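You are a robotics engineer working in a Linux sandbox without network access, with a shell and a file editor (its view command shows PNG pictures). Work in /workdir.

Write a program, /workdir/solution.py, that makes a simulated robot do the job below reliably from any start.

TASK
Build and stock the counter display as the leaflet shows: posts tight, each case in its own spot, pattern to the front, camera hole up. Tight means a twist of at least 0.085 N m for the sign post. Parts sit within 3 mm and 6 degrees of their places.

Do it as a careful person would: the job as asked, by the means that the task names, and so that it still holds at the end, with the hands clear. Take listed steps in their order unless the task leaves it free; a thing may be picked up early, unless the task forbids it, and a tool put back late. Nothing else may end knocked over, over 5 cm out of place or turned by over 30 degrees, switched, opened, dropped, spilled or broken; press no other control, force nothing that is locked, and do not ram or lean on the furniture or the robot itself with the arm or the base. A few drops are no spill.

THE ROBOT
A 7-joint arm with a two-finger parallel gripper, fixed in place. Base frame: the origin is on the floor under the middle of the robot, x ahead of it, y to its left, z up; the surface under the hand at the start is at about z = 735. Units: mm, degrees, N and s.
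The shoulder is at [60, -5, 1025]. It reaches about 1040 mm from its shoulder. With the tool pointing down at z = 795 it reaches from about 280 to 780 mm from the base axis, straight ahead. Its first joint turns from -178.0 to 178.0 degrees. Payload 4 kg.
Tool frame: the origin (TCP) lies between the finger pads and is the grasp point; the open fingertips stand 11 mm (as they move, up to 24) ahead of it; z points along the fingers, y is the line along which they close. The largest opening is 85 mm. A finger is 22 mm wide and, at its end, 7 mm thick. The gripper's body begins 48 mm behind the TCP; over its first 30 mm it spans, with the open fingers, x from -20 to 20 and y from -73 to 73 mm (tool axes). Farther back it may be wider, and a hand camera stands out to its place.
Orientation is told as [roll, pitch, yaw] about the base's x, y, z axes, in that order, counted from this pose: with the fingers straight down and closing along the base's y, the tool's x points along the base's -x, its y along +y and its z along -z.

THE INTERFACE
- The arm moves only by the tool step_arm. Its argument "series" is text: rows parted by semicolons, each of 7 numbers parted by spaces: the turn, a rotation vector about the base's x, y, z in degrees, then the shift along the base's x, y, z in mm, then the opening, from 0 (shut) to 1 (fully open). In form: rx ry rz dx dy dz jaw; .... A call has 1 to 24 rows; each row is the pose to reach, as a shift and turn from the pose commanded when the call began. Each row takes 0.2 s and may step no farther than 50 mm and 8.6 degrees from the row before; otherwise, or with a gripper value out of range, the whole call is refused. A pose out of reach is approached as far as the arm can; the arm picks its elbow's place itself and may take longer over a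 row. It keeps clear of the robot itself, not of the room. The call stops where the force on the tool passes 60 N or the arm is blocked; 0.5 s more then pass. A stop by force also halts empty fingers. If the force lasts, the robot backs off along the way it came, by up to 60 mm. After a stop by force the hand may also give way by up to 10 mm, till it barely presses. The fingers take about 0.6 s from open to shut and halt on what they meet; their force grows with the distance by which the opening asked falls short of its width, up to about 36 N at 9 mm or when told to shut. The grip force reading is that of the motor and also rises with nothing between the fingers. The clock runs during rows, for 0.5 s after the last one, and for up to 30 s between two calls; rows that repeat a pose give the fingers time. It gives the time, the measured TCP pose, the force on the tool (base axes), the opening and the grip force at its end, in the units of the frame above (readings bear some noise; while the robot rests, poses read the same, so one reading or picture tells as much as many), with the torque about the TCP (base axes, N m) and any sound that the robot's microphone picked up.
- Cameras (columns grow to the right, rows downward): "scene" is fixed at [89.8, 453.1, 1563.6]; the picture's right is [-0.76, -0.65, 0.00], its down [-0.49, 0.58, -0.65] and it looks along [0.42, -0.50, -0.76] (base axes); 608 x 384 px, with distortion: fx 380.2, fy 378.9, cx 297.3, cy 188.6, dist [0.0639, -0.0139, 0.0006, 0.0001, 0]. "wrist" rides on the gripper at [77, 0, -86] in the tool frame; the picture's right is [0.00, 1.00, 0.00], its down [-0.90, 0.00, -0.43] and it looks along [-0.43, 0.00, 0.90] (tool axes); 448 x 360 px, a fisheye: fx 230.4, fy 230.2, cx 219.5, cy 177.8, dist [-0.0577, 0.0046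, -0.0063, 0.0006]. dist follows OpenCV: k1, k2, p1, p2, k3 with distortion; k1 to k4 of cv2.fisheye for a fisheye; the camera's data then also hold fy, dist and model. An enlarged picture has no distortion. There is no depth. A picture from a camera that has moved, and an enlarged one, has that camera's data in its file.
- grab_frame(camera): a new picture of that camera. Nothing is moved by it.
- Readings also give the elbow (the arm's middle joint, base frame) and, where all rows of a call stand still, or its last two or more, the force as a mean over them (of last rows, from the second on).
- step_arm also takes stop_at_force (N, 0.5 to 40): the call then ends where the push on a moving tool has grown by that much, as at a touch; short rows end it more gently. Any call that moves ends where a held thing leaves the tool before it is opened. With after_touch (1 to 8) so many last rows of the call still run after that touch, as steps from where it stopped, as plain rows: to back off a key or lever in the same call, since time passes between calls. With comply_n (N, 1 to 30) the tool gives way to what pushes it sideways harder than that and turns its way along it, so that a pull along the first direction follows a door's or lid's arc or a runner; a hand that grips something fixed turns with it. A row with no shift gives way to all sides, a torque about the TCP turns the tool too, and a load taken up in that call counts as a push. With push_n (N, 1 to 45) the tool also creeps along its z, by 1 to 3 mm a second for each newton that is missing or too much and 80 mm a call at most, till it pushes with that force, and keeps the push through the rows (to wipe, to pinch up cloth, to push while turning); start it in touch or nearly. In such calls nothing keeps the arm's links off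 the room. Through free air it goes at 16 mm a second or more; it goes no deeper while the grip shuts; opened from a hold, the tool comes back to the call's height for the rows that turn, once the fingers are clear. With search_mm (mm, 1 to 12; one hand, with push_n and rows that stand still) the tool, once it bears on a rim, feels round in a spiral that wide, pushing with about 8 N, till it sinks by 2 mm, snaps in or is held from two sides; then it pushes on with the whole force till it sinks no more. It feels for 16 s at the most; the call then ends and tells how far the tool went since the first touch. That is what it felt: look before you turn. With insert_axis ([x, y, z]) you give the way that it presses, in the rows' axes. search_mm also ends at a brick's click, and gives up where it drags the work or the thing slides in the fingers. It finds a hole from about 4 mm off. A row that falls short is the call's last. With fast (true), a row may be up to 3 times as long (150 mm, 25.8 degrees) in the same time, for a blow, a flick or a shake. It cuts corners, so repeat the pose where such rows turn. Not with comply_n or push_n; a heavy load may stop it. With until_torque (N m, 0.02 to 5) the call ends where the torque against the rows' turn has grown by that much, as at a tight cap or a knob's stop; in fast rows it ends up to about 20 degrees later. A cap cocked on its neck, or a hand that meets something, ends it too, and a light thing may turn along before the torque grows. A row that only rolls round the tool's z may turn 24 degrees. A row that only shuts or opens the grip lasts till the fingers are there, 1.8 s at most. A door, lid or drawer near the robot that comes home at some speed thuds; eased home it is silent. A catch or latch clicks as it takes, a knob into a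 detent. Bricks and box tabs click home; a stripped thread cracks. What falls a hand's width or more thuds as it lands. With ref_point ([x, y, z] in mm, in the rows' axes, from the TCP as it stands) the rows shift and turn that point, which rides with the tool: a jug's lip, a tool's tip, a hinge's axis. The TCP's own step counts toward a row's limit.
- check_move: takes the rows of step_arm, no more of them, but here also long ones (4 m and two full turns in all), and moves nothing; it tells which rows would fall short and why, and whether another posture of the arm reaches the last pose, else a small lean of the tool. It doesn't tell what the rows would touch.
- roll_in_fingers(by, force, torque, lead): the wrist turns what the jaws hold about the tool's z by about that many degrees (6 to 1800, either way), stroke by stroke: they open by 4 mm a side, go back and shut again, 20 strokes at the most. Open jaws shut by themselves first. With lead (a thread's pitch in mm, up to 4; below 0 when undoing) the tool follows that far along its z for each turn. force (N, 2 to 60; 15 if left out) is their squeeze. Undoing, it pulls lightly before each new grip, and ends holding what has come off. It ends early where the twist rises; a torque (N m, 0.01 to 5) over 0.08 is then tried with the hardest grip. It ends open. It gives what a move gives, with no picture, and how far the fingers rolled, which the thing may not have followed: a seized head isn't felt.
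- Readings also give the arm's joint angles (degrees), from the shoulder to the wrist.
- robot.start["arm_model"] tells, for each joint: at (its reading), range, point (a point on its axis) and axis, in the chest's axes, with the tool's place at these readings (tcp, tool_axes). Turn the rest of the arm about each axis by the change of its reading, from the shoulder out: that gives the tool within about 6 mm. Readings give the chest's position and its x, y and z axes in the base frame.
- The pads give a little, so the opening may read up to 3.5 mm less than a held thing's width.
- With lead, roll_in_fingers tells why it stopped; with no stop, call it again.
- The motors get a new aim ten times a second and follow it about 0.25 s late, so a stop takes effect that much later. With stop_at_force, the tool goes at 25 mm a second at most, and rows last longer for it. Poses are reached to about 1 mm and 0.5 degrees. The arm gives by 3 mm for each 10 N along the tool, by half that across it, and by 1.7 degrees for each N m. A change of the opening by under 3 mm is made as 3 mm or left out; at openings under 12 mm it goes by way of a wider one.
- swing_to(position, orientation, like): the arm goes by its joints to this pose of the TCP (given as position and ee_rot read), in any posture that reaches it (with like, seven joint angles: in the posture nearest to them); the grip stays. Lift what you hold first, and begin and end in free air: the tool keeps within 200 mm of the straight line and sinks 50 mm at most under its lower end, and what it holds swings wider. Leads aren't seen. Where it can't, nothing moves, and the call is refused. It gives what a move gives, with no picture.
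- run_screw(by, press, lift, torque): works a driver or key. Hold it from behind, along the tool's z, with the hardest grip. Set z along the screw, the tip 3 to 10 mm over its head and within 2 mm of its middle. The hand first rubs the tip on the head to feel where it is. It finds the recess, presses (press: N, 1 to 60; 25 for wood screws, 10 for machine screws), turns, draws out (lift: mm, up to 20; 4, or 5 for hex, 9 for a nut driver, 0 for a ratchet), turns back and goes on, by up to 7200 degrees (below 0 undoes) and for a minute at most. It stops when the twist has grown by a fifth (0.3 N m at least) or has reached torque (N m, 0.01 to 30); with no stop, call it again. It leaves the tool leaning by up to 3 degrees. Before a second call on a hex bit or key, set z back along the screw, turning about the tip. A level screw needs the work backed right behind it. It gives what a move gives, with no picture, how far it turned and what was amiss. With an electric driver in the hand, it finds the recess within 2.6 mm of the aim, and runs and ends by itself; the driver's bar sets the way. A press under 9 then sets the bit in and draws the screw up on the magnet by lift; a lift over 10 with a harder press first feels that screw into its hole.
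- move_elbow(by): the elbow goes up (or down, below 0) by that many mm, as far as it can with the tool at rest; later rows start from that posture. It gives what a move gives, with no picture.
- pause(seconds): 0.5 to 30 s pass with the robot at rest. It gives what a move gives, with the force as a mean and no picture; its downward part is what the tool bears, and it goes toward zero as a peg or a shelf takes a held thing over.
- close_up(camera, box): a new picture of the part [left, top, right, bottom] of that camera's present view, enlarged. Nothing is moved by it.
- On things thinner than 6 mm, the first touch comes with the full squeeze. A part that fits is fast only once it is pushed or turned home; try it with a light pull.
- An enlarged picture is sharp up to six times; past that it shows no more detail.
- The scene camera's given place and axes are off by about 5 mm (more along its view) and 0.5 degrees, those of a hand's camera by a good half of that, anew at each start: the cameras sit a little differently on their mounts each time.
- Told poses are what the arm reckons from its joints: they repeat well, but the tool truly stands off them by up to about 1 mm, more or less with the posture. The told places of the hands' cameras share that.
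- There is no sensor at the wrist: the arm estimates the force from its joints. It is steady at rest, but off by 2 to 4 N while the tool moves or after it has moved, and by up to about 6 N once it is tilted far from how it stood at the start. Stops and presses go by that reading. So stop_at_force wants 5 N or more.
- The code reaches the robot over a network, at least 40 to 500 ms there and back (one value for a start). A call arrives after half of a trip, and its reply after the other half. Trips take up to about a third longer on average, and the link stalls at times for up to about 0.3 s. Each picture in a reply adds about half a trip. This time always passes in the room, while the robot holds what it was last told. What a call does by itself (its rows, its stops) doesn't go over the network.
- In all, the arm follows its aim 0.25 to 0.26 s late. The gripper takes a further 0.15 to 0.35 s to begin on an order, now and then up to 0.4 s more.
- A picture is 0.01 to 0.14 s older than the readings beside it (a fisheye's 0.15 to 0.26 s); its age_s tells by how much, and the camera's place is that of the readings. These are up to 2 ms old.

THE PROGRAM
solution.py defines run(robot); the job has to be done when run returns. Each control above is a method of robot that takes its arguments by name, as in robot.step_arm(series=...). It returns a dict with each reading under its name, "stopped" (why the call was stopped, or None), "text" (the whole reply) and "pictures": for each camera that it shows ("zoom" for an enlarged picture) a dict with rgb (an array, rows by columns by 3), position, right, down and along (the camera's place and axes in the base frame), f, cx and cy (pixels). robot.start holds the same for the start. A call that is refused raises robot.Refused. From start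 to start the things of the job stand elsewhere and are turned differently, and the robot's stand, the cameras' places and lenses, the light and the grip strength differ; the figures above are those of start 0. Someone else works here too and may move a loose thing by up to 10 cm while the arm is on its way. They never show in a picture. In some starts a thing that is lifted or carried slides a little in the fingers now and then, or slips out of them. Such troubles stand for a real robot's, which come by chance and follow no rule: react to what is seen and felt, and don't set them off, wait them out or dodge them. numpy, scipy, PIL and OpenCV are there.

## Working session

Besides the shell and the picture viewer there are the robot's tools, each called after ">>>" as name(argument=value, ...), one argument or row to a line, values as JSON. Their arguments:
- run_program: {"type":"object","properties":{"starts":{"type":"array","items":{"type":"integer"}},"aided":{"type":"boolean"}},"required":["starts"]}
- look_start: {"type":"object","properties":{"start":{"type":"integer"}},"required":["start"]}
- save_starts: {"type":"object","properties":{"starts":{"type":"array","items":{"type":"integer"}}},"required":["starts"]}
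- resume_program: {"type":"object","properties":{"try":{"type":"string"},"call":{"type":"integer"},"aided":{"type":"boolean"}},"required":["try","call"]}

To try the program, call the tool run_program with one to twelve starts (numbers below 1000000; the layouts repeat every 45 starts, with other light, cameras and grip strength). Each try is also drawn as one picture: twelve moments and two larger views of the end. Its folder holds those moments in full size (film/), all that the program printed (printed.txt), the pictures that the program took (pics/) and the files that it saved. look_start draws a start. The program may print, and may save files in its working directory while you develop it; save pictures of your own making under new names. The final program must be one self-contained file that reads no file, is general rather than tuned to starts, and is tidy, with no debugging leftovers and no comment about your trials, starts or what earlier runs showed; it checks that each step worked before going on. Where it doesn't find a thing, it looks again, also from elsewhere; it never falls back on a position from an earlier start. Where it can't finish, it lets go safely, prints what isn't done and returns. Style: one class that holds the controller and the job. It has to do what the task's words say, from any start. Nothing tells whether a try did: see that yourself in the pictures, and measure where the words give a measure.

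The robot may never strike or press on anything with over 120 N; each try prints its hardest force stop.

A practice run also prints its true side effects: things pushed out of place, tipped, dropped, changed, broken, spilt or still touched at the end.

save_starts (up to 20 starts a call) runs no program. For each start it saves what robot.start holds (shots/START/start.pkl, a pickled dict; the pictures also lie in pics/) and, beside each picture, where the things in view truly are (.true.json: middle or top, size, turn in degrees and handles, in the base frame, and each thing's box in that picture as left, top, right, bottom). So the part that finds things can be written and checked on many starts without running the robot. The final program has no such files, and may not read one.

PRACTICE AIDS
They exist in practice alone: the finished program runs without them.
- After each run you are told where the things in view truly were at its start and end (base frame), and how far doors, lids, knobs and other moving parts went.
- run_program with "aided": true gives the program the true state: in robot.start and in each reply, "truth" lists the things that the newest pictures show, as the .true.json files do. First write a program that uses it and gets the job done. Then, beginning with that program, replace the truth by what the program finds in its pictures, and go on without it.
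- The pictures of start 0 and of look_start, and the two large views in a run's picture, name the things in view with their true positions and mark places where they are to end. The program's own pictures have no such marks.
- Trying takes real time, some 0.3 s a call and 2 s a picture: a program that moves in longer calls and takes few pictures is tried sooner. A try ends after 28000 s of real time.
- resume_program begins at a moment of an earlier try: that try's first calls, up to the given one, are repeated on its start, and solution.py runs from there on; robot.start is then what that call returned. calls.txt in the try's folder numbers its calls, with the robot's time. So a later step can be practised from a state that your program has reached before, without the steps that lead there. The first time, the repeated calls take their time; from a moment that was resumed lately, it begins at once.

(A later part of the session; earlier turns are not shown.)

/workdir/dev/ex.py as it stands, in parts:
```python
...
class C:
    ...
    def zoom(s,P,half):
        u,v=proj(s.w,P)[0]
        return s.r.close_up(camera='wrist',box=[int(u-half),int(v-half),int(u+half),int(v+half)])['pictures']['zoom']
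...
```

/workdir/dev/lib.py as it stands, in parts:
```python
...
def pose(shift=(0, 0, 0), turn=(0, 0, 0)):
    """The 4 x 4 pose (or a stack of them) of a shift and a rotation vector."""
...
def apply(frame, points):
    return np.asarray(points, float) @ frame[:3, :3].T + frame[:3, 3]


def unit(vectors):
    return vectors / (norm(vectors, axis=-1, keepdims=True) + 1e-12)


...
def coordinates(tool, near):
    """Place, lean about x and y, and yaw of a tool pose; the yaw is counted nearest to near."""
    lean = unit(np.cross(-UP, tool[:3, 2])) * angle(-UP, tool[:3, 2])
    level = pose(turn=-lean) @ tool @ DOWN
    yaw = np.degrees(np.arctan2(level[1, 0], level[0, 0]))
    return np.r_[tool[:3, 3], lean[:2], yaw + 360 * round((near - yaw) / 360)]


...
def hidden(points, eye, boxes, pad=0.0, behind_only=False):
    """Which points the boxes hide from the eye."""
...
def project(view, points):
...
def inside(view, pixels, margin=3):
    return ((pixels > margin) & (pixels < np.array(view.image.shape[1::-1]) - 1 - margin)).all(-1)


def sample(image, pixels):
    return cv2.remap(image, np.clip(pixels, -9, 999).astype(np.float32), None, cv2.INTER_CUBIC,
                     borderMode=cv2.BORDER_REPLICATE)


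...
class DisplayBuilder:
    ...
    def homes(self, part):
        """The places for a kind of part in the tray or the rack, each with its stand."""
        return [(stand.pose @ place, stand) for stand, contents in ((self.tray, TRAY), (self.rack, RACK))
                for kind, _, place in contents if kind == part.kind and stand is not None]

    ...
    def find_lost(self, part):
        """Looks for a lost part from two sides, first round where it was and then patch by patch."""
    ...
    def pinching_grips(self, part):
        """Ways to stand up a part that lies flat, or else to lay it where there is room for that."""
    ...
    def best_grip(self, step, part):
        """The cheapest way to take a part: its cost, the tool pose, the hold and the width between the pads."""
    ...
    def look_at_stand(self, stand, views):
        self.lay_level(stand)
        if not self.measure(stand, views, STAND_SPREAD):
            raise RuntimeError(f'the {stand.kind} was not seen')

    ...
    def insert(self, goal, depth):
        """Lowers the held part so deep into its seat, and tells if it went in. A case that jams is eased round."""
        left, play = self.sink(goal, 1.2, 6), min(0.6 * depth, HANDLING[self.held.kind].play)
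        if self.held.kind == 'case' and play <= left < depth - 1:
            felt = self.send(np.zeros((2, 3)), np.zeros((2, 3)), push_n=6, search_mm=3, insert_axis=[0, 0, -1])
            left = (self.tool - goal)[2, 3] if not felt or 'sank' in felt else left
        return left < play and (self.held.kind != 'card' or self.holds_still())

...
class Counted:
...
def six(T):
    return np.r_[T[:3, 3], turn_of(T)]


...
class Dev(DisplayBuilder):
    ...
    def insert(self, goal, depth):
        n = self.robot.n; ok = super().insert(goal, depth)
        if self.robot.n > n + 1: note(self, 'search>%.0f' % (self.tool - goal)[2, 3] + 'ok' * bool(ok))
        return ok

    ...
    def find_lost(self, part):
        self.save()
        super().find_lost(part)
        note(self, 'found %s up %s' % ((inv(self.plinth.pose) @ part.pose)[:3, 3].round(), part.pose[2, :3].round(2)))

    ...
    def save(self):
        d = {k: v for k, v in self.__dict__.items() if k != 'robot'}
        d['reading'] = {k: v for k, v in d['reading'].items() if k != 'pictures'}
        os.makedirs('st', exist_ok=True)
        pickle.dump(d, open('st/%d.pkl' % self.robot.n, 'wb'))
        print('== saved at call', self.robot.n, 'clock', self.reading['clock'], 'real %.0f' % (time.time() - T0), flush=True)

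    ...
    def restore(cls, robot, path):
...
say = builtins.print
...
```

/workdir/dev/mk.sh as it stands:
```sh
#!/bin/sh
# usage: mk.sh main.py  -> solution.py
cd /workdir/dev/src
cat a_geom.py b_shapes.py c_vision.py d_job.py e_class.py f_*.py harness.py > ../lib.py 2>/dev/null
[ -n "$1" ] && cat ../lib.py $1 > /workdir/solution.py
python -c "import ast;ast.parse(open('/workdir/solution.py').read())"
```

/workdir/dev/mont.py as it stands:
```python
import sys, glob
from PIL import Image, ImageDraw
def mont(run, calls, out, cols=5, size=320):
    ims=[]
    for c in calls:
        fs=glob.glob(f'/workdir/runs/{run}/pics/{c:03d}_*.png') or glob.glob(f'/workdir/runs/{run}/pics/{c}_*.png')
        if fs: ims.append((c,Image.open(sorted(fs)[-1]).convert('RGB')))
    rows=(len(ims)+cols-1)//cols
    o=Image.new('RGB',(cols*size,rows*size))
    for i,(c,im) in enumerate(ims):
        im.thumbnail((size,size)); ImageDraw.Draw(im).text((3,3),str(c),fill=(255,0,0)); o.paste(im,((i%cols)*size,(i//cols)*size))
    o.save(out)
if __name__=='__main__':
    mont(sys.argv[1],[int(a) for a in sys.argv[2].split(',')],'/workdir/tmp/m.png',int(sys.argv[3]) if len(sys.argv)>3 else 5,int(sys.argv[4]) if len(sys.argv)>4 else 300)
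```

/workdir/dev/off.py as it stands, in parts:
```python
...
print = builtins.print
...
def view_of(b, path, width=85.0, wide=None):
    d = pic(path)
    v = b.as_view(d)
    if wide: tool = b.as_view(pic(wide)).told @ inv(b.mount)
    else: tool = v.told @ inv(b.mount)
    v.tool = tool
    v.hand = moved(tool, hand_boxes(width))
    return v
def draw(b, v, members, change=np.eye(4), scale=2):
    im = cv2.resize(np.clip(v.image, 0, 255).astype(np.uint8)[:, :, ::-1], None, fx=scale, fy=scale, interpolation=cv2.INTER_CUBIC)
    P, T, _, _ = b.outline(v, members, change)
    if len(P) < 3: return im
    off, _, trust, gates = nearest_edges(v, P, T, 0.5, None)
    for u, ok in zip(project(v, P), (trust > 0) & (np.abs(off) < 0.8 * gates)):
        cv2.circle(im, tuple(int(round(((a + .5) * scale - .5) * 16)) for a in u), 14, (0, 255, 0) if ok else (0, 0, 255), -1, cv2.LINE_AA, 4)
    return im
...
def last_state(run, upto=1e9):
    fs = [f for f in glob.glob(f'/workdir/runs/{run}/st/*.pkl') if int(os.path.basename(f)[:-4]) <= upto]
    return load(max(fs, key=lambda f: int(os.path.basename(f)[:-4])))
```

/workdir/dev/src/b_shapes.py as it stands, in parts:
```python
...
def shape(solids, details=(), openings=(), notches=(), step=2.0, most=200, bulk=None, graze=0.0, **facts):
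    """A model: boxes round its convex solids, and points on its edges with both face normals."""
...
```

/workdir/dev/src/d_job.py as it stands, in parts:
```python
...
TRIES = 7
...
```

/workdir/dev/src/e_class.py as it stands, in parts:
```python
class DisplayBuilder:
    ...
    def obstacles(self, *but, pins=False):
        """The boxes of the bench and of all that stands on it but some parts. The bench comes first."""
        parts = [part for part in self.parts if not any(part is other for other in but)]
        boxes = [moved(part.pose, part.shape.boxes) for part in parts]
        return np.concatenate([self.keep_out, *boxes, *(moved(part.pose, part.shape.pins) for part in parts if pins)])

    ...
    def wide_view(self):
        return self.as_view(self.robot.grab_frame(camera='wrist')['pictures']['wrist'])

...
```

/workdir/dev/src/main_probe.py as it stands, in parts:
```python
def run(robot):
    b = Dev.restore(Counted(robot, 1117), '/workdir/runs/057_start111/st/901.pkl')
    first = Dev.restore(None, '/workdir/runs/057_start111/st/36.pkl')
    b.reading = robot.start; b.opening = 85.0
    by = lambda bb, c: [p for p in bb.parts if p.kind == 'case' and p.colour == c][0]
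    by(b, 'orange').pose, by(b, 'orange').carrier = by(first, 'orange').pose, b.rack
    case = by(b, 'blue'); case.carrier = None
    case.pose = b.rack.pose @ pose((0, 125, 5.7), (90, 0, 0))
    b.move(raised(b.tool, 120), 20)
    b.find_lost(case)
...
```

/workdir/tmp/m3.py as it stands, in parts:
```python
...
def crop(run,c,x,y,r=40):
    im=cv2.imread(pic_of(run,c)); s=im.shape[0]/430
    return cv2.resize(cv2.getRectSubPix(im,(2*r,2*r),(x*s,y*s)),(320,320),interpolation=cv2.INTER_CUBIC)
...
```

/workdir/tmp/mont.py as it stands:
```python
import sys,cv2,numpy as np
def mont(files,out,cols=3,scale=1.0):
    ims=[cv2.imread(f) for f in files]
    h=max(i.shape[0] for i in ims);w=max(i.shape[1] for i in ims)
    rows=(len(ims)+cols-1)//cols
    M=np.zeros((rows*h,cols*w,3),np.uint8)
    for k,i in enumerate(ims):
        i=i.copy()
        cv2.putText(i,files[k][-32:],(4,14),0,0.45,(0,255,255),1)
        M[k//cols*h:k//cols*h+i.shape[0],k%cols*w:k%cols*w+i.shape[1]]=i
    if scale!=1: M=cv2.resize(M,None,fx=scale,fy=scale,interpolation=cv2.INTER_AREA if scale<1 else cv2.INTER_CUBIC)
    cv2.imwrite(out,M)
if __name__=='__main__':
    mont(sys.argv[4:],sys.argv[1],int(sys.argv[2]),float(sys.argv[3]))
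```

```bash
cd /workdir/dev/src; cat a_geom.py | sed -n 1,167p
```

```text
"""Builds and stocks the counter display in the order of its leaflet.

The wrist camera is calibrated on the plinth. Every part is found by its colour and outline and is
measured by laying a model of its edges on close-ups: before it is taken, in the hand just above
its seat, and after it is let go. Grips and routes are chosen against a box model of the bench.
Lengths are in mm and angles in degrees. A part's x runs along its length, its y to its back.
"""
from contextlib import suppress
from functools import partial
from itertools import product
from types import SimpleNamespace

import cv2
import numpy as np
from numpy.linalg import inv, norm
from scipy.optimize import least_squares, linear_sum_assignment
from scipy.sparse.csgraph import dijkstra
from scipy.spatial import ConvexHull
from scipy.spatial.transform import Rotation

DOWN = np.diag([-1.0, 1.0, -1.0, 1.0])
UP = np.array([0.0, 0.0, 1.0])
AXES = np.vstack([np.eye(3), -np.eye(3)])
UPPER_ARM, FOREARM, WRIST = 420.8, 314.3, 309.4
FULL_OPENING, WIDEST = 85.0, 70.0
BENCH, MAT = 735.0, 741.0
BEVEL, GRAZE = 0.2, 0.07


# ---------------------------------------------------------------- poses and boxes

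def pose(shift=(0, 0, 0), turn=(0, 0, 0)):
    """The 4 x 4 pose (or a stack of them) of a shift and a rotation vector."""
    shift, turn = np.broadcast_arrays(np.array(shift, float), np.array(turn, float))
    out = np.tile(np.eye(4), shift.shape[:-1] + (1, 1))
    out[..., :3, :3] = Rotation.from_rotvec(np.radians(turn)).as_matrix()
    out[..., :3, 3] = shift
    return out


def turn_of(frame):
    return Rotation.from_matrix(frame[..., :3, :3]).as_rotvec(degrees=True)


def raised(frame, by):
    return pose((0, 0, by)) @ frame


def levelled(frame, height, top=0.0):
    """The pose stood upright at a height, under the point that lies so far up its z."""
    return pose((*apply(frame, top * UP)[:2], height), np.degrees(np.arctan2(frame[1, 0], frame[0, 0])) * UP)


def apply(frame, points):
    return np.asarray(points, float) @ frame[:3, :3].T + frame[:3, 3]


def unit(vectors):
    return vectors / (norm(vectors, axis=-1, keepdims=True) + 1e-12)


def dot(a, b):
    return (a * b).sum(-1)


def angle(a, b):
    return np.degrees(np.arccos(np.clip(dot(unit(a), unit(b)), -1, 1)))


def coordinates(tool, near):
    """Place, lean about x and y, and yaw of a tool pose; the yaw is counted nearest to near."""
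    lean = unit(np.cross(-UP, tool[:3, 2])) * angle(-UP, tool[:3, 2])
    level = pose(turn=-lean) @ tool @ DOWN
    yaw = np.degrees(np.arctan2(level[1, 0], level[0, 0]))
    return np.r_[tool[:3, 3], lean[:2], yaw + 360 * round((near - yaw) / 360)]


def tool_pose(coords):
    coords = np.array(coords, float)
    return pose(coords[..., :3], coords[..., 3:] * (1, 1, 0)) @ pose(turn=coords[..., 3:] * UP) @ DOWN


def box(low, high):
    """A box as five rows: its three axes, its middle and its half sides."""
    low, high = np.array(low, float), np.array(high, float)
    return np.vstack([np.eye(3), (low + high) / 2, np.abs(high - low) / 2])


def moved(frame, boxes):
    """The boxes as seen from outside a frame, or from outside each of a stack of frames."""
    frame = frame[..., None, :, :]
    rows = boxes[:, :4] @ np.swapaxes(frame[..., :3, :3], -1, -2)
    rows[..., 3, :] += frame[..., :3, 3]
    return np.concatenate([rows, np.broadcast_to(boxes[:, 4:], rows[..., :1, :].shape)], -2)


def lowest(frames, boxes):
    """For each frame, the height of the lowest corner of the boxes that ride on it."""
    riding = moved(frames, boxes)
    return (riding[..., 3, 2] - dot(np.abs(riding[..., :3, 2]), riding[..., 4, :])).min(-1)


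def clearance(frames, moving, fixed, enough=25.0):
    """For each frame, the least gap between the boxes that ride on it and the fixed ones."""
    riding = moved(frames, moving)
    spans = [(np.abs(b[..., :3, :]) * b[..., 4, :, None]).sum(-2) for b in (riding, fixed)]
    apart = np.abs(riding[:, :, None, 3] - fixed[:, 3]) - spans[0][:, :, None] - spans[1]
    frame, i, j = np.nonzero(apart.max(-1) < enough)
    a, b = riding[frame, i], fixed[j]
    crossed = np.cross(a[:, :3, None], b[:, None, :3]).reshape(-1, 9, 3)
    crossed = np.where(norm(crossed, axis=2, keepdims=True) > 1e-3, unit(crossed), UP)
    axes = np.concatenate([a[:, :3], b[:, :3], crossed], 1)
    gaps = np.abs(dot(axes, (a - b)[:, None, 3]))
    for side in (a, b):
        gaps -= dot(np.abs(axes @ np.swapaxes(side[:, :3], 1, 2)), side[:, None, 4])
    least = np.full(len(frames), enough)
    np.minimum.at(least, frame, gaps.max(1))
    return least


def hidden(points, eye, boxes, pad=0.0, behind_only=False):
    """Which points the boxes hide from the eye."""
    origin = dot(boxes[:, :3], (eye - boxes[:, 3])[:, None])
    ray = np.einsum('mij,nj->nmi', boxes[:, :3], points - eye) + 1e-9
    half = np.maximum(boxes[:, 4] + pad, 0.01)
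    a, b = (-half - origin) / ray, (half - origin) / ray
    enter, leave = np.minimum(a, b).max(2), np.maximum(a, b).min(2)
    return ((enter < leave) & (enter > 0) & ((leave if behind_only else enter) < 1)).any(1)


# ---------------------------------------------------------------- the hand

def fingertip(opening):
    """How far the fingertips stand ahead of the TCP."""
    return np.sqrt(57.5 ** 2 - (opening / 2 - 5.7) ** 2) - 33


def link(a, b, width, radius=6.0):
    """The box of a finger link between two joints given as (y, z)."""
    a, b = np.r_[0.0, a], np.r_[0.0, b]
    along = unit(b - a)
    half = width, radius, (norm(b - a) + radius) / 2
    return np.array([(1, 0, 0), np.cross(along, (1, 0, 0)), along, (a + b) / 2, half])


def drum(radius, low, high):
    bar = box((-radius, -0.41 * radius, low), (radius, 0.41 * radius, high))
    return list(moved(pose(turn=np.outer([0, 45, 90, 135], UP)), bar[None])[:, 0])


def hand_boxes(opening):
    """The gripper, its camera and the wrist in the tool frame."""
    pad, tip = opening / 2, fingertip(opening)
    knuckle = (pad + 25.2, tip - 50.5)
    crank = (np.interp(opening, (0, 12, 24, 85), (55, 57.5, 59.5, 62)),
             np.interp(opening, (0, 12, 24, 85), (-63, -66, -70, -87)))
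    finger = np.array([box((-11, pad, tip - 37.5), (11, pad + 7, tip)),
                       box((-7.5, pad + 7, tip - 46), (7.5, pad + 13.3, tip - 6.5)),
                       link((pad + 8, tip - 38), knuckle, 13), link(knuckle, crank, 13),
                       link(crank, (30.6, -93), 17.5), link((13.2, -77.5), (pad + 7.5, tip - 44), 19.5)])
    body = [box((-14, -28, -70), (14, 28, -48)), box((-26, -42, -102), (26, 42, -70)),
            box((-52, -17, -120), (0, 17, -84)), box((0, -15, -130), (55, 15, -98)),
            box((62, -14, -120), (98, 14, -82)), box((0, -47, -180), (77, 47, -142))]
    return np.array([*finger, *moved(pose(turn=(0, 0, 180)), finger), *body,
                     *drum(38, -142, -100), *drum(46, -260, -142), box((-60, -60, -360), (60, 60, -260))])
```

```bash
cd /workdir/runs; grep -n "=== step\|saved at" 057_start113/log.txt | sed -n '48,66p' | cut -c1-80; sed -n '900,996p' 056_start113/calls.txt | awk '{printf "%s:%s ", $1, substr($4,1,4)}'; echo; ls 056_start113/pics/*.png | sed 's/.*\///' | sort -n | tail -32 | tr '\n' ' '; wc -l 056_start113/calls.txt; tail -3 056_start113/calls.txt
```

```text
547:=== step 7 holder purple check
551:=== step 6 holder purple check
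555:=== step 5 holder purple check
559:=== step 1 post None check
563:=== step 0 post None check
568:=== step 10 holder purple install
600:== saved at call 683 clock 1891.4 real 1164
601:=== step 11 sign purple install
618:== saved at call 721 clock 1967.8 real 1202
619:=== step 12 case teal install
642:== saved at call 751 clock 2028.3 real 1245
643:=== step 13 case orange install
681:== saved at call 814 clock 2162.8 real 1341
682:=== step 13 case orange track_down
683:== saved at call 814 clock 2162.8 real 1341
685:=== step 12 case teal check
689:=== step 11 sign purple check
694:=== step 10 holder purple check
698:=== step 9 holder purple check
900:clos 901:step 902:grab 903:clos 904:step 905:grab 906:clos 907:step 908:grab 909:clos 910:step 911:grab 912:clos 913:step 914:grab 915:clos 916:step 917:grab 918:clos 919:step 920:grab 921:clos 922:step 923:step 924:step 925:step 926:step 927:step 928:step 929:grab 930:clos 931:step 932:step 933:step 934:step 935:step 936:step 937:step 938:step 939:step 940:step 941:step 942:clos 943:grab 944:step 945:clos 946:grab 947:step 948:step 949:step 950:step 951:clos 952:step 953:step 954:step 955:step 956:grab 957:clos 958:step 959:step 960:grab 961:clos 962:step 963:grab 964:clos 965:step 966:grab 967:clos 968:step 969:grab 970:clos 971:step 972:grab 973:clos 974:step 975:step 976:step 977:step 978:step 979:step 980:step 981:step 982:step 983:grab 984:clos 985:step 986:grab 987:clos 988:step 989:grab 990:clos 991:step 992:grab 993:clos 994:step 995:step 996:step 
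971_zoom.png 973_wrist.png 974_zoom.png 976_wrist.png 977_zoom.png 985_wrist.png 986_zoom.png 998_zoom.png 999_wrist.png 1001_zoom.png 1002_wrist.png 1007_zoom.png 1013_wrist.png 1014_zoom.png 1017_wrist.png 1018_zoom.png 1020_wrist.png 1021_zoom.png 1023_wrist.png 1024_zoom.png 1026_wrist.png 1027_zoom.png 1029_wrist.png 1030_zoom.png 1040_wrist.png 1041_zoom.png 1043_wrist.png 1044_zoom.png 1046_wrist.png 1047_zoom.png 1049_wrist.png 1050_zoom.png 996 056_start113/calls.txt
994 2347.0 s step_arm
995 2349.0 s step_arm
996 2350.2 s step_arm
```

```bash
cd /workdir/dev/src; cat > main_flat.py <<'E'


def run(robot):
    b = Dev.restore(Counted(robot, 996), '/workdir/runs/057_start113/st/1174.pkl')
    b.reading = robot.start; b.opening = 85.0; b.draw = True
    step = b.steps[18]; step.done = False; step.tries = TRIES
    step.part.lost = True; step.part.carrier = None; step.part.pose = b.homes(step.part)[0][0]
    b.look_at_stand(b.plinth, [b.wide_view()])
    b.find_lost(step.part)
    say('card', six(step.part.pose), 'on tray', six(inv(b.tray.pose) @ step.part.pose), step.part.pose[2, :3])
    b.save()
E
cd ..; ./mk.sh main_flat.py; python mont.py 056_start113 976,977,985,986,998,999 3 400
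```

```text
(no output)
```

>>> resume_program(
  try="056_start113",
  call=996,
)

```text
start 113: the program ran to its end; ended at 2365 s after 7 calls; force stops 0; side effects: none; picture: runs/059_start113/film.png
truly, at the start (base frame, mm): display plinth middle [403.0, 339.0, 756.0], turned -45.0 degrees; white riser middle [437.0, 58.0, 774.0], turned 156.0 degrees; white riser middle [514.0, -23.0, 774.0], turned -158.0 degrees; display shelf middle [293.0, 230.0, 749.0], turned -45.0 degrees; header sign middle [661.0, 95.0, 782.0], turned 45.0 degrees; yellow price card middle [527.0, 124.0, 770.0], turned -45.0 degrees; red offer card middle [562.0, 159.0, 770.0], turned -45.0 degrees; purple case holder middle [113.0, 389.0, 754.0], turned -45.0 degrees; teal wave phone case middle [122.0, 589.0, 822.0], turned -45.0 degrees; purple case holder middle [148.0, 424.0, 754.0], turned -45.0 degrees; orange dotted phone case middle [16.0, 483.0, 822.0], turned -45.0 degrees; purple case holder middle [184.0, 460.0, 754.0], turned -45.0 degrees; yellow star phone case middle [158.0, 624.0, 822.0], turned -45.0 degrees; purple case holder middle [219.0, 495.0, 754.0], turned -45.0 degrees; white heart phone case middle [51.0, 518.0, 822.0], turned -45.0 degrees; purple case holder middle [384.0, 635.0, 748.0], turned 113.0 degrees
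truly, at the end (base frame, mm): display plinth middle [403.0, 341.0, 756.0], turned -45.0 degrees; white riser middle [317.0, 467.0, 792.0], turned -45.0 degrees; white riser middle [529.0, 254.0, 792.0], turned 135.0 degrees; display shelf middle [423.0, 361.0, 827.0], turned 135.0 degrees; header sign middle [453.0, 392.0, 1019.0], turned 135.0 degrees; yellow price card middle [460.0, 125.0, 750.0], turned -48.0 degrees; red offer card middle [409.0, 239.0, 772.0], turned -45.0 degrees; purple case holder middle [311.0, 390.0, 772.0], turned 135.0 degrees; teal wave phone case middle [352.0, 431.0, 912.0], turned -45.0 degrees; purple case holder middle [494.0, 290.0, 842.0], turned -45.0 degrees; orange dotted phone case middle [423.0, 361.0, 912.0], turned -45.0 degrees; purple case holder middle [453.0, 249.0, 772.0], turned -46.0 degrees; yellow star phone case middle [493.0, 289.0, 912.0], turned -45.0 degrees; purple case holder middle [382.0, 320.0, 772.0], turned 135.0 degrees; white heart phone case middle [312.0, 390.0, 842.0], turned -45.0 degrees; purple case holder middle [423.0, 361.0, 842.0], turned -45.0 degrees
card [444.18 110.67 742.69 -64.78  29.17 -42.07] on tray [-103.53 -142.6   -13.66  -69.15    1.97   -2.6 ] [-0.   -0.93  0.36]
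```

```bash
cd /workdir; ls runs/059_start113/pics runs/059_start113/st runs/059_start113/ov; cat runs/059_start113/log.txt; python - <<'E'
import sys; sys.path.insert(0,'dev')
from off import *
b = last_state('059_start113')
c = b.steps[18].part
fs = sorted(glob.glob('runs/059_start113/pics/*zoom.png'))
ims=[]
for f in fs[-2:]:
    v = view_of(b, f)
    ims.append(cv2.resize(draw(b, v, [c]), (640,640)))
cv2.imwrite('tmp/m.png', np.hstack(ims))
E
```

```text
runs/059_start113/ov:
1003_562_card0.jpg
1003_562_card1.jpg
1003_563_card0.jpg
1003_563_card1.jpg
1003_564_card0.jpg
1003_564_card1.jpg
1003_565_card0.jpg
1003_565_card1.jpg
1003_566_card0.jpg
1003_566_card1.jpg
1003_567_card0.jpg
1003_567_card1.jpg
1003_568_card0.jpg
1003_568_card1.jpg
1003_569_card0.jpg
1003_569_card1.jpg
1003_570_card0.jpg
1003_570_card1.jpg
1003_571_card0.jpg
1003_571_card1.jpg
1003_572_card0.jpg
1003_572_card1.jpg
1003_573_card0.jpg
1003_573_card1.jpg
997_561_plinth0.jpg

runs/059_start113/pics:
1055_wrist.json
1055_wrist.png
1058_zoom.json
1058_zoom.png
1061_zoom.json
1061_zoom.png

runs/059_start113/st:
1003.pkl
997.pkl
   [997] fit#561 plinth 0.81 d=[-0.38 -1.54 -0.03 -0.    0.   -0.44] -> [404.38 343.65 758.34  -0.     0.   -44.71]
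== saved at call 997 clock 2350.2 real 989
   [1003] fit#562 card 0.92 d=[ 0.    0.01 -0.01 -0.    0.    0.01] -> [476.3  139.25 759.03 103.33 -46.22 -32.05]
   [1003] fit#563 card 0.92 d=[ 0.   -0.01 -0.01 -0.02 -0.01  0.02] -> [ 476.3   139.25  759.05  -52.91 -118.29   81.46]
   [1003] fit#564 card 0.92 d=[ 0.    0.02  0.01 -0.02  0.02 -0.03] -> [444.19 110.66 742.69  34.79  77.33 112.29]
   [1003] fit#565 card 0.92 d=[-0.   -0.01  0.01  0.   -0.   -0.01] -> [444.18 110.67 742.69 -64.78  29.17 -42.07]
   [1003] fit#566 card 0.92 d=[-0.    0.01 -0.01  0.    0.    0.01] -> [476.3  139.25 759.04 103.34 -46.22 -32.05]
   [1003] fit#567 card 0.92 d=[ 0.   -0.01 -0.01 -0.02 -0.01  0.02] -> [ 476.3   139.25  759.05  -52.91 -118.29   81.46]
   [1003] fit#568 card 0.92 d=[ 0.    0.01  0.01 -0.02  0.01 -0.02] -> [444.18 110.66 742.69  34.8   77.33 112.29]
   [1003] fit#569 card 0.92 d=[ 0.   -0.01  0.01  0.   -0.   -0.  ] -> [444.18 110.67 742.69 -64.78  29.17 -42.06]
   [1003] fit#570 card 0.92 d=[ 0.    0.01 -0.01  0.   -0.   -0.  ] -> [476.3  139.25 759.04 103.34 -46.22 -32.05]
   [1003] fit#571 card 0.92 d=[ 0.   -0.01 -0.01 -0.02 -0.01  0.02] -> [ 476.3   139.25  759.05  -52.92 -118.29   81.47]
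   [1003] fit#572 card 0.92 d=[ 0.    0.01  0.01 -0.02  0.01 -0.01] -> [444.19 110.66 742.69  34.8   77.33 112.29]
   [1003] fit#573 card 0.92 d=[ 0.   -0.01  0.01  0.    0.    0.  ] -> [444.18 110.67 742.69 -64.78  29.17 -42.06]
  NOTE found [ 192. -138.  -16.] up [-0.   -0.93  0.36]
== saved at call 1003 clock 2364.5 real 1017
```

View /workdir/tmp/m.png

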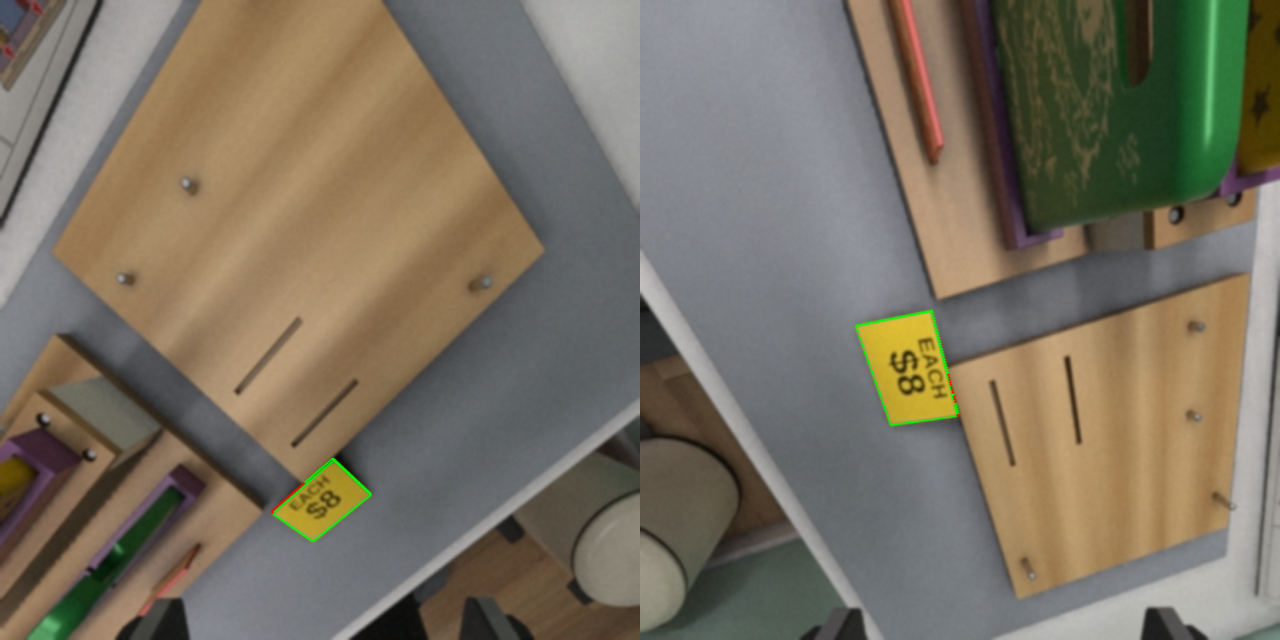

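```bash
cd /workdir; cat dev/src/c_vision.py | sed -n 1,75p; python - <<'E'
import sys; sys.path.insert(0,'dev')
from off import *
import time
b = last_state('059_start113')
step = b.steps[18]; c = step.part
t=time.time()
plans = list(b.pinching_grips(c))
print(time.time()-t, len(plans))
for p in sorted(plans, key=lambda p:p.cost)[:14]:
    cost, end = p.rest()
    print('%.0f + %.0f' % (p.cost, cost), p.width, coordinates(p.tool,0), 'hold z', p.hold[:3,2], p.hold[:3,3], 'end', six(inv(b.rack.pose)@end))
t=time.time()
p = b.best_grip(step, c); print(p.cost, p.parks, time.time()-t)
E
```

```text
# ---------------------------------------------------------------- pictures

def project(view, points):
    local = apply(inv(view.camera), points)
    off = np.hypot(local[..., 0], local[..., 1]) + 1e-9
    if view.dist is None:
        scale = 1 / np.maximum(local[..., 2], 1e-3)
    else:
        slant = np.arctan2(off, local[..., 2])
        bent = np.minimum(slant, 1.2) ** 2
        scale = slant * np.polyval(np.r_[view.dist[::-1], 1], bent) / off
    return view.centre + view.focal * local[..., :2] * scale[..., None]


def inside(view, pixels, margin=3):
    return ((pixels > margin) & (pixels < np.array(view.image.shape[1::-1]) - 1 - margin)).all(-1)


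def sample(image, pixels):
    return cv2.remap(image, np.clip(pixels, -9, 999).astype(np.float32), None, cv2.INTER_CUBIC,
                     borderMode=cv2.BORDER_REPLICATE)


def colour_cast(image):
    """The gains that would turn grey into the commonest nearly grey colour in the brighter half of a picture."""
    logs = np.log(image[::3, ::3].reshape(-1, 3) + 1)
    tints, cast = (logs - logs[:, 1:2])[logs[:, 1] >= np.median(logs[:, 1])], np.zeros(3)
    for reach in (0.15, 0.1, 0.07, 0.05, 0.05):
        cast = np.average(tints, 0, np.exp(-(norm(tints - cast, axis=1) / reach) ** 2) + 1e-12)
    return np.exp(cast).astype(np.float32)


def tinted(colours, name):
    red, green, blue = np.moveaxis(np.log(np.maximum(colours, 0) + 8), -1, 0)
    r0, r1, b0, b1 = TINTS[name]
    lit = np.max([red - 0.5, green, blue - 0.5], 0) > 3.4
    return (r0 < red - green) & (red - green < r1) & (b0 < blue - green) & (blue - green < b1) & lit


def favour(view, colour):
    """How much an edge counts at each pixel: most beside the colour that is looked for."""
    if colour not in view.maps:
        wanted = cv2.morphologyEx(tinted(view.image, colour).astype(np.float32), cv2.MORPH_OPEN, np.ones((2, 2)))
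        view.maps[colour] = 0.25 + 0.75 * cv2.dilate(wanted, np.ones((7, 7)))
    return view.maps[colour]


def plan_view(view, level, middle, reach, cell):
    """The picture as it would lie on a level plane, and where it covers that plane."""
    ticks = np.arange(-round(reach / cell), round(reach / cell) + 1) * cell
    x, y = np.meshgrid(middle[0] + ticks, middle[1] + ticks)
    pixels = project(view, np.dstack([x, y, np.full_like(x, level)]))
    return sample(view.image, pixels), inside(view, pixels, 1)


def spot(view, face, colour, foot, middle, reach, count):
    """Likely poses of an upright part, from the colour and the four sides of its top face."""
    cell = float(np.clip(face[1] / 8, 1.3, 3.0))
    image, covered = plan_view(view, foot + face[2], middle, reach + face[0], cell)
    image = cv2.GaussianBlur(image, (0, 0), 0.7)
    slopes = [cv2.Sobel(np.log(np.maximum(image, 0) + 25), -1, *d) / 8 for d in ((1, 0), (0, 1))]
    layers = np.dstack([dot(slopes[0], slopes[0]), dot(slopes[1], slopes[1]), dot(*slopes), tinted(image, colour)])
    layers = (layers * covered[..., None]).astype(np.float32)
    size, mid = len(layers), len(layers) // 2
    long, short = round(face[0] / cell), round(face[1] / cell)
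    peaks = []
    for yaw in np.arange(0, 180, np.clip(130 / long, 2.5, 6)):
        back = cv2.getRotationMatrix2D((mid, mid), float(yaw), 1.0)
        xx, yy, xy, tint = cv2.split(cv2.warpAffine(layers, back, (size, size)))
        c, s = back[0, :2]
        along = np.sqrt(np.abs(c * c * xx + s * s * yy + 2 * c * s * xy))
        across = np.sqrt(np.abs(xx + yy - along ** 2))
        sides = []
        for own, other, axis, offset, span in ((along, across, 1, long, (1, 2 * short - 1)),
                                               (across, along, 0, short, (2 * long - 1, 1))):
0.5541379451751709 25
151 + 706 60 [ 451.86  117.42  769.81    0.65   -0.52 -138.29] hold z [-0.    0.94 -0.34] [ -0.   -21.72  19.2 ] end [  0.    22.43 -14.55 -20.     0.    -0.  ]
152 + 706 60 [451.86 117.42 769.81   0.65  -0.52  41.71] hold z [-0.    0.94 -0.34] [ -0.   -21.72  19.2 ] end [ -0.   -27.57 -14.55 -20.     0.    -0.  ]
153 + 32 60 [ 462.33  126.74  775.15    0.65   -0.52 -138.29] hold z [-0.    0.94 -0.34] [ -0.   -21.72  34.2 ] end [  0.    22.43 -14.55 -20.     0.    -0.  ]
153 + 23 60 [ 464.92  129.04  776.82   -6.01    6.94 -138.28] hold z [-0.    0.87 -0.5 ] [ -0.   -22.05  38.03] end [  0.    72.43 -14.55 -20.     0.    -0.  ]
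153 + 32 60 [462.33 126.74 775.15   0.65  -0.52  41.71] hold z [-0.    0.94 -0.34] [ -0.   -21.72  34.2 ] end [ -0.   -27.57 -14.55 -20.     0.    -0.  ]
153 + 1365 60 [ 442.78  109.35  765.19    0.65   -0.52 -138.29] hold z [-0.    0.94 -0.34] [ -0.   -21.72   6.2 ] end [  -0.   -127.57  -14.55  -20.      0.     -0.  ]
154 + 19 60 [ 467.68  131.5   777.86  -12.67   14.4  -138.27] hold z [-0.    0.77 -0.64] [ -0.   -21.71  41.86] end [  0.    72.43 -14.55 -20.     0.    -0.  ]
154 + 275 60 [ 457.21  122.18  772.53  -12.67   14.4  -138.27] hold z [-0.    0.77 -0.64] [ -0.   -21.71  26.86] end [  0.    72.43 -14.55 -20.     0.    -0.  ]
154 + 501 60 [ 454.44  119.72  771.48   -6.01    6.94 -138.28] hold z [-0.    0.87 -0.5 ] [ -0.   -22.05  23.03] end [  0.    72.43 -14.55 -20.     0.    -0.  ]
154 + 2350 60 [442.78 109.35 765.19   0.65  -0.52  41.71] hold z [-0.    0.94 -0.34] [ -0.   -21.72   6.2 ] end [  -0.   -127.57  -14.55  -20.      0.     -0.  ]
155 + 501 60 [454.44 119.72 771.48  -6.01   6.94  41.72] hold z [-0.    0.87 -0.5 ] [ -0.   -22.05  23.03] end [  0.    72.43 -14.55 -20.     0.    -0.  ]
156 + 1025 60 [ 448.13  114.11  767.91  -12.67   14.4  -138.27] hold z [-0.    0.77 -0.64] [ -0.   -21.71  13.86] end [  -0.   -127.57  -14.55  -20.      0.     -0.  ]
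156 + 1206 60 [ 445.37  111.65  766.86   -6.01    6.94 -138.28] hold z [-0.    0.87 -0.5 ] [ -0.   -22.05  10.03] end [  -0.   -127.57  -14.55  -20.      0.     -0.  ]
157 + 23 60 [464.92 129.04 776.82  -6.01   6.94  41.72] hold z [-0.    0.87 -0.5 ] [ -0.   -22.05  38.03] end [  0.    72.43 -14.55 -20.     0.    -0.  ]
173.03092162931412 True 1.0772340297698975
```

```bash
cd /workdir; python - <<'E'
import sys; sys.path.insert(0,'dev')
from off import *
# look for card fits with front/back views in dev runs
import glob
out=[]
for run in ['057_start113','057_start111']:
    b = last_state(run, 45)
    cards=[p for p in b.parts if p.kind in('card','sign')]
    for f in sorted(glob.glob(f'runs/{run}/pics/*zoom.png'), key=lambda f:int(os.path.basename(f).split('_')[0]))[:14]:
        v = view_of(b, f)
        for c in cards:
            eye = apply(inv(c.pose), v.camera[:3,3]); s = unit(eye-(0,0,23))
            fx,fy,fz = c.shape.face
            xs, zs = np.meshgrid(np.linspace(-fx*1.1, fx*1.1, 200), np.linspace(fz*1.1, -fz*.1, 150))
            px = project(v, apply(c.pose, np.dstack([xs, 0*xs+np.sign(s[1])*fy, zs])))
            if abs(s[1])>0.25 and inside(v,px).all():
                im = np.clip(sample(v.image, px),0,255).astype(np.uint8)[:,:,::-1].copy()
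                cv2.putText(im,'%.2f'%s[1],(2,12),0,.45,(0,0,255)); out.append(im)
print(len(out))
out=out[:18]
while len(out)%6: out.append(out[0]*0)
cv2.imwrite('tmp/m.png', np.vstack([np.hstack(out[i:i+6]) for i in range(0,len(out),6)]))
E
```

```text
10
```

View /workdir/tmp/m.png

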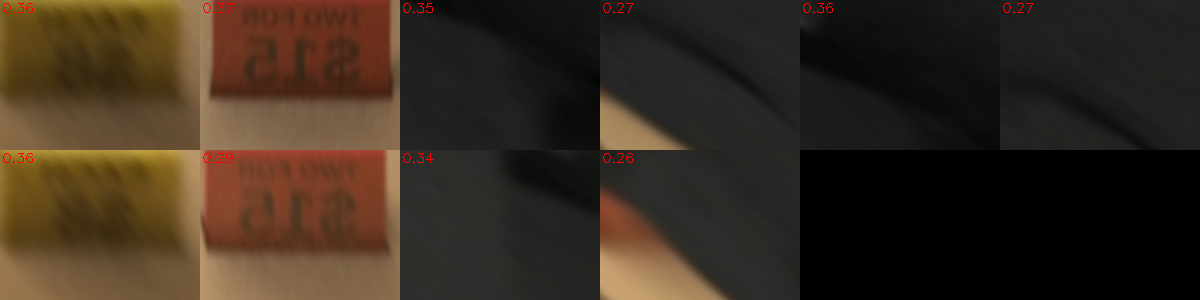

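```bash
cd /workdir; ls runs/059_start113/film runs/057_start113/film; python - <<'E'
from PIL import Image
import glob
im=Image.open('runs/057_start113/film.png'); print(im.size)
w,h=im.size
im.crop((0,int(h*0.55),w,h)).save('tmp/m.png')
E
```

```text
runs/057_start113/film:
00_0s.png
01_42s.png
02_97s.png
03_142s.png
04_414s.png
05_635s.png
06_999s.png
07_1422s.png
08_1750s.png
09_2045s.png
10_2518s.png
11_2938s.png

runs/059_start113/film:
00_0s.png
01_42s.png
02_81s.png
03_127s.png
04_308s.png
05_534s.png
06_824s.png
07_1137s.png
08_1480s.png
09_1731s.png
10_2052s.png
11_2365s.png
(1280, 1000)
```

View /workdir/tmp/m.png

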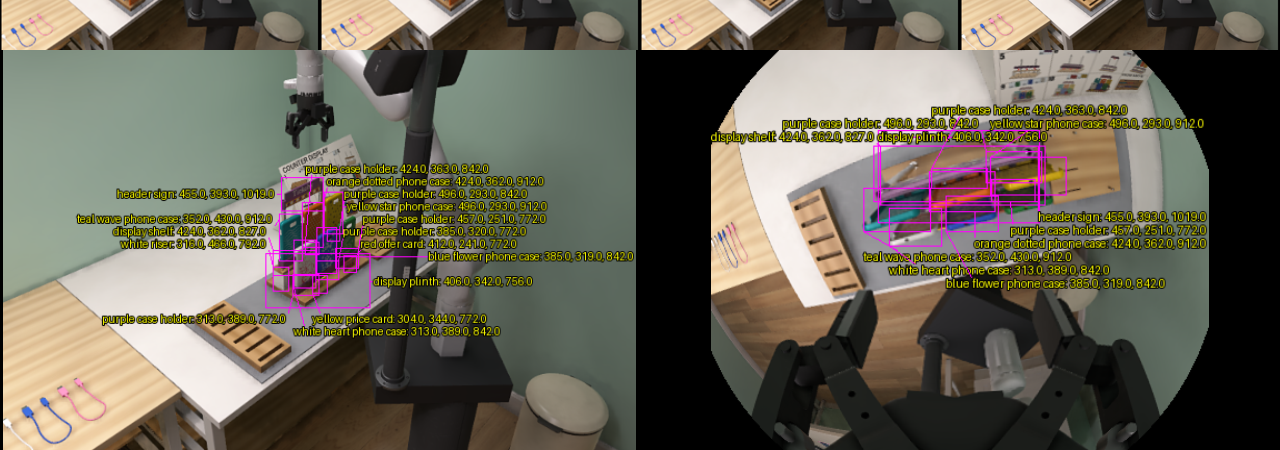

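```bash
cd /workdir; python - <<'E'
import sys; sys.path.insert(0,'dev')
from off import *
import glob
out=[]
def crops(run, b, files, parts, lim=0.3, most=3):
    for c in parts:
        got={1:[], -1:[]}
        for f in files:
            try: v = view_of(b, f)
            except Exception as e: continue
            eye = apply(inv(c.pose), v.camera[:3,3]); s = unit(eye-(0,0,23))
            fx,fy,fz = c.shape.face
            xs, zs = np.meshgrid(-np.sign(s[1])*np.linspace(-fx*1.1, fx*1.1, 200), np.linspace(fz*1.1, -fz*.1, 130))
            P = apply(c.pose, np.dstack([xs, 0*xs+np.sign(s[1])*fy, zs]))
            px = project(v, P)
            if abs(s[1])>0.12 and inside(v,px).all() and not hidden(P[::40,::40].reshape(-1,3), v.camera[:3,3], np.concatenate([v.hand, b.obstacles(c, b.tray, b.plinth)[2:]])).mean()>0.3:
                im = np.clip(sample(v.image, px),0,255).astype(np.uint8)[:,:,::-1].copy()
                cv2.putText(im,'%.2f'%s[1],(2,12),0,.45,(0,0,255)); got[int(np.sign(s[1]))].append((abs(s[1])*v.focal[0]/norm(eye), im))
        for k in got:
            l=sorted(got[k], key=lambda q:-q[0])[:1]
            out.extend([q[1] for q in l] or [np.zeros((130,200,3),np.uint8)])
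for run in ['057_start113','057_start111']:
    fs = sorted(glob.glob(f'runs/{run}/pics/*zoom.png')+glob.glob(f'runs/{run}/pics/*wrist.png'), key=lambda f:int(os.path.basename(f).split('_')[0]))
    b = last_state(run, 45)
    crops(run, b, fs[:40], [p for p in b.parts if p.kind in('card','sign')])
    b = last_state(run)
    crops(run, b, fs[-24:], [p for p in b.parts if p.kind in('card','sign')])
cv2.imwrite('tmp/m.png', np.vstack([np.hstack(out[i:i+6]) for i in range(0,len(out),6)]))
E
```

```text
(no output)
```

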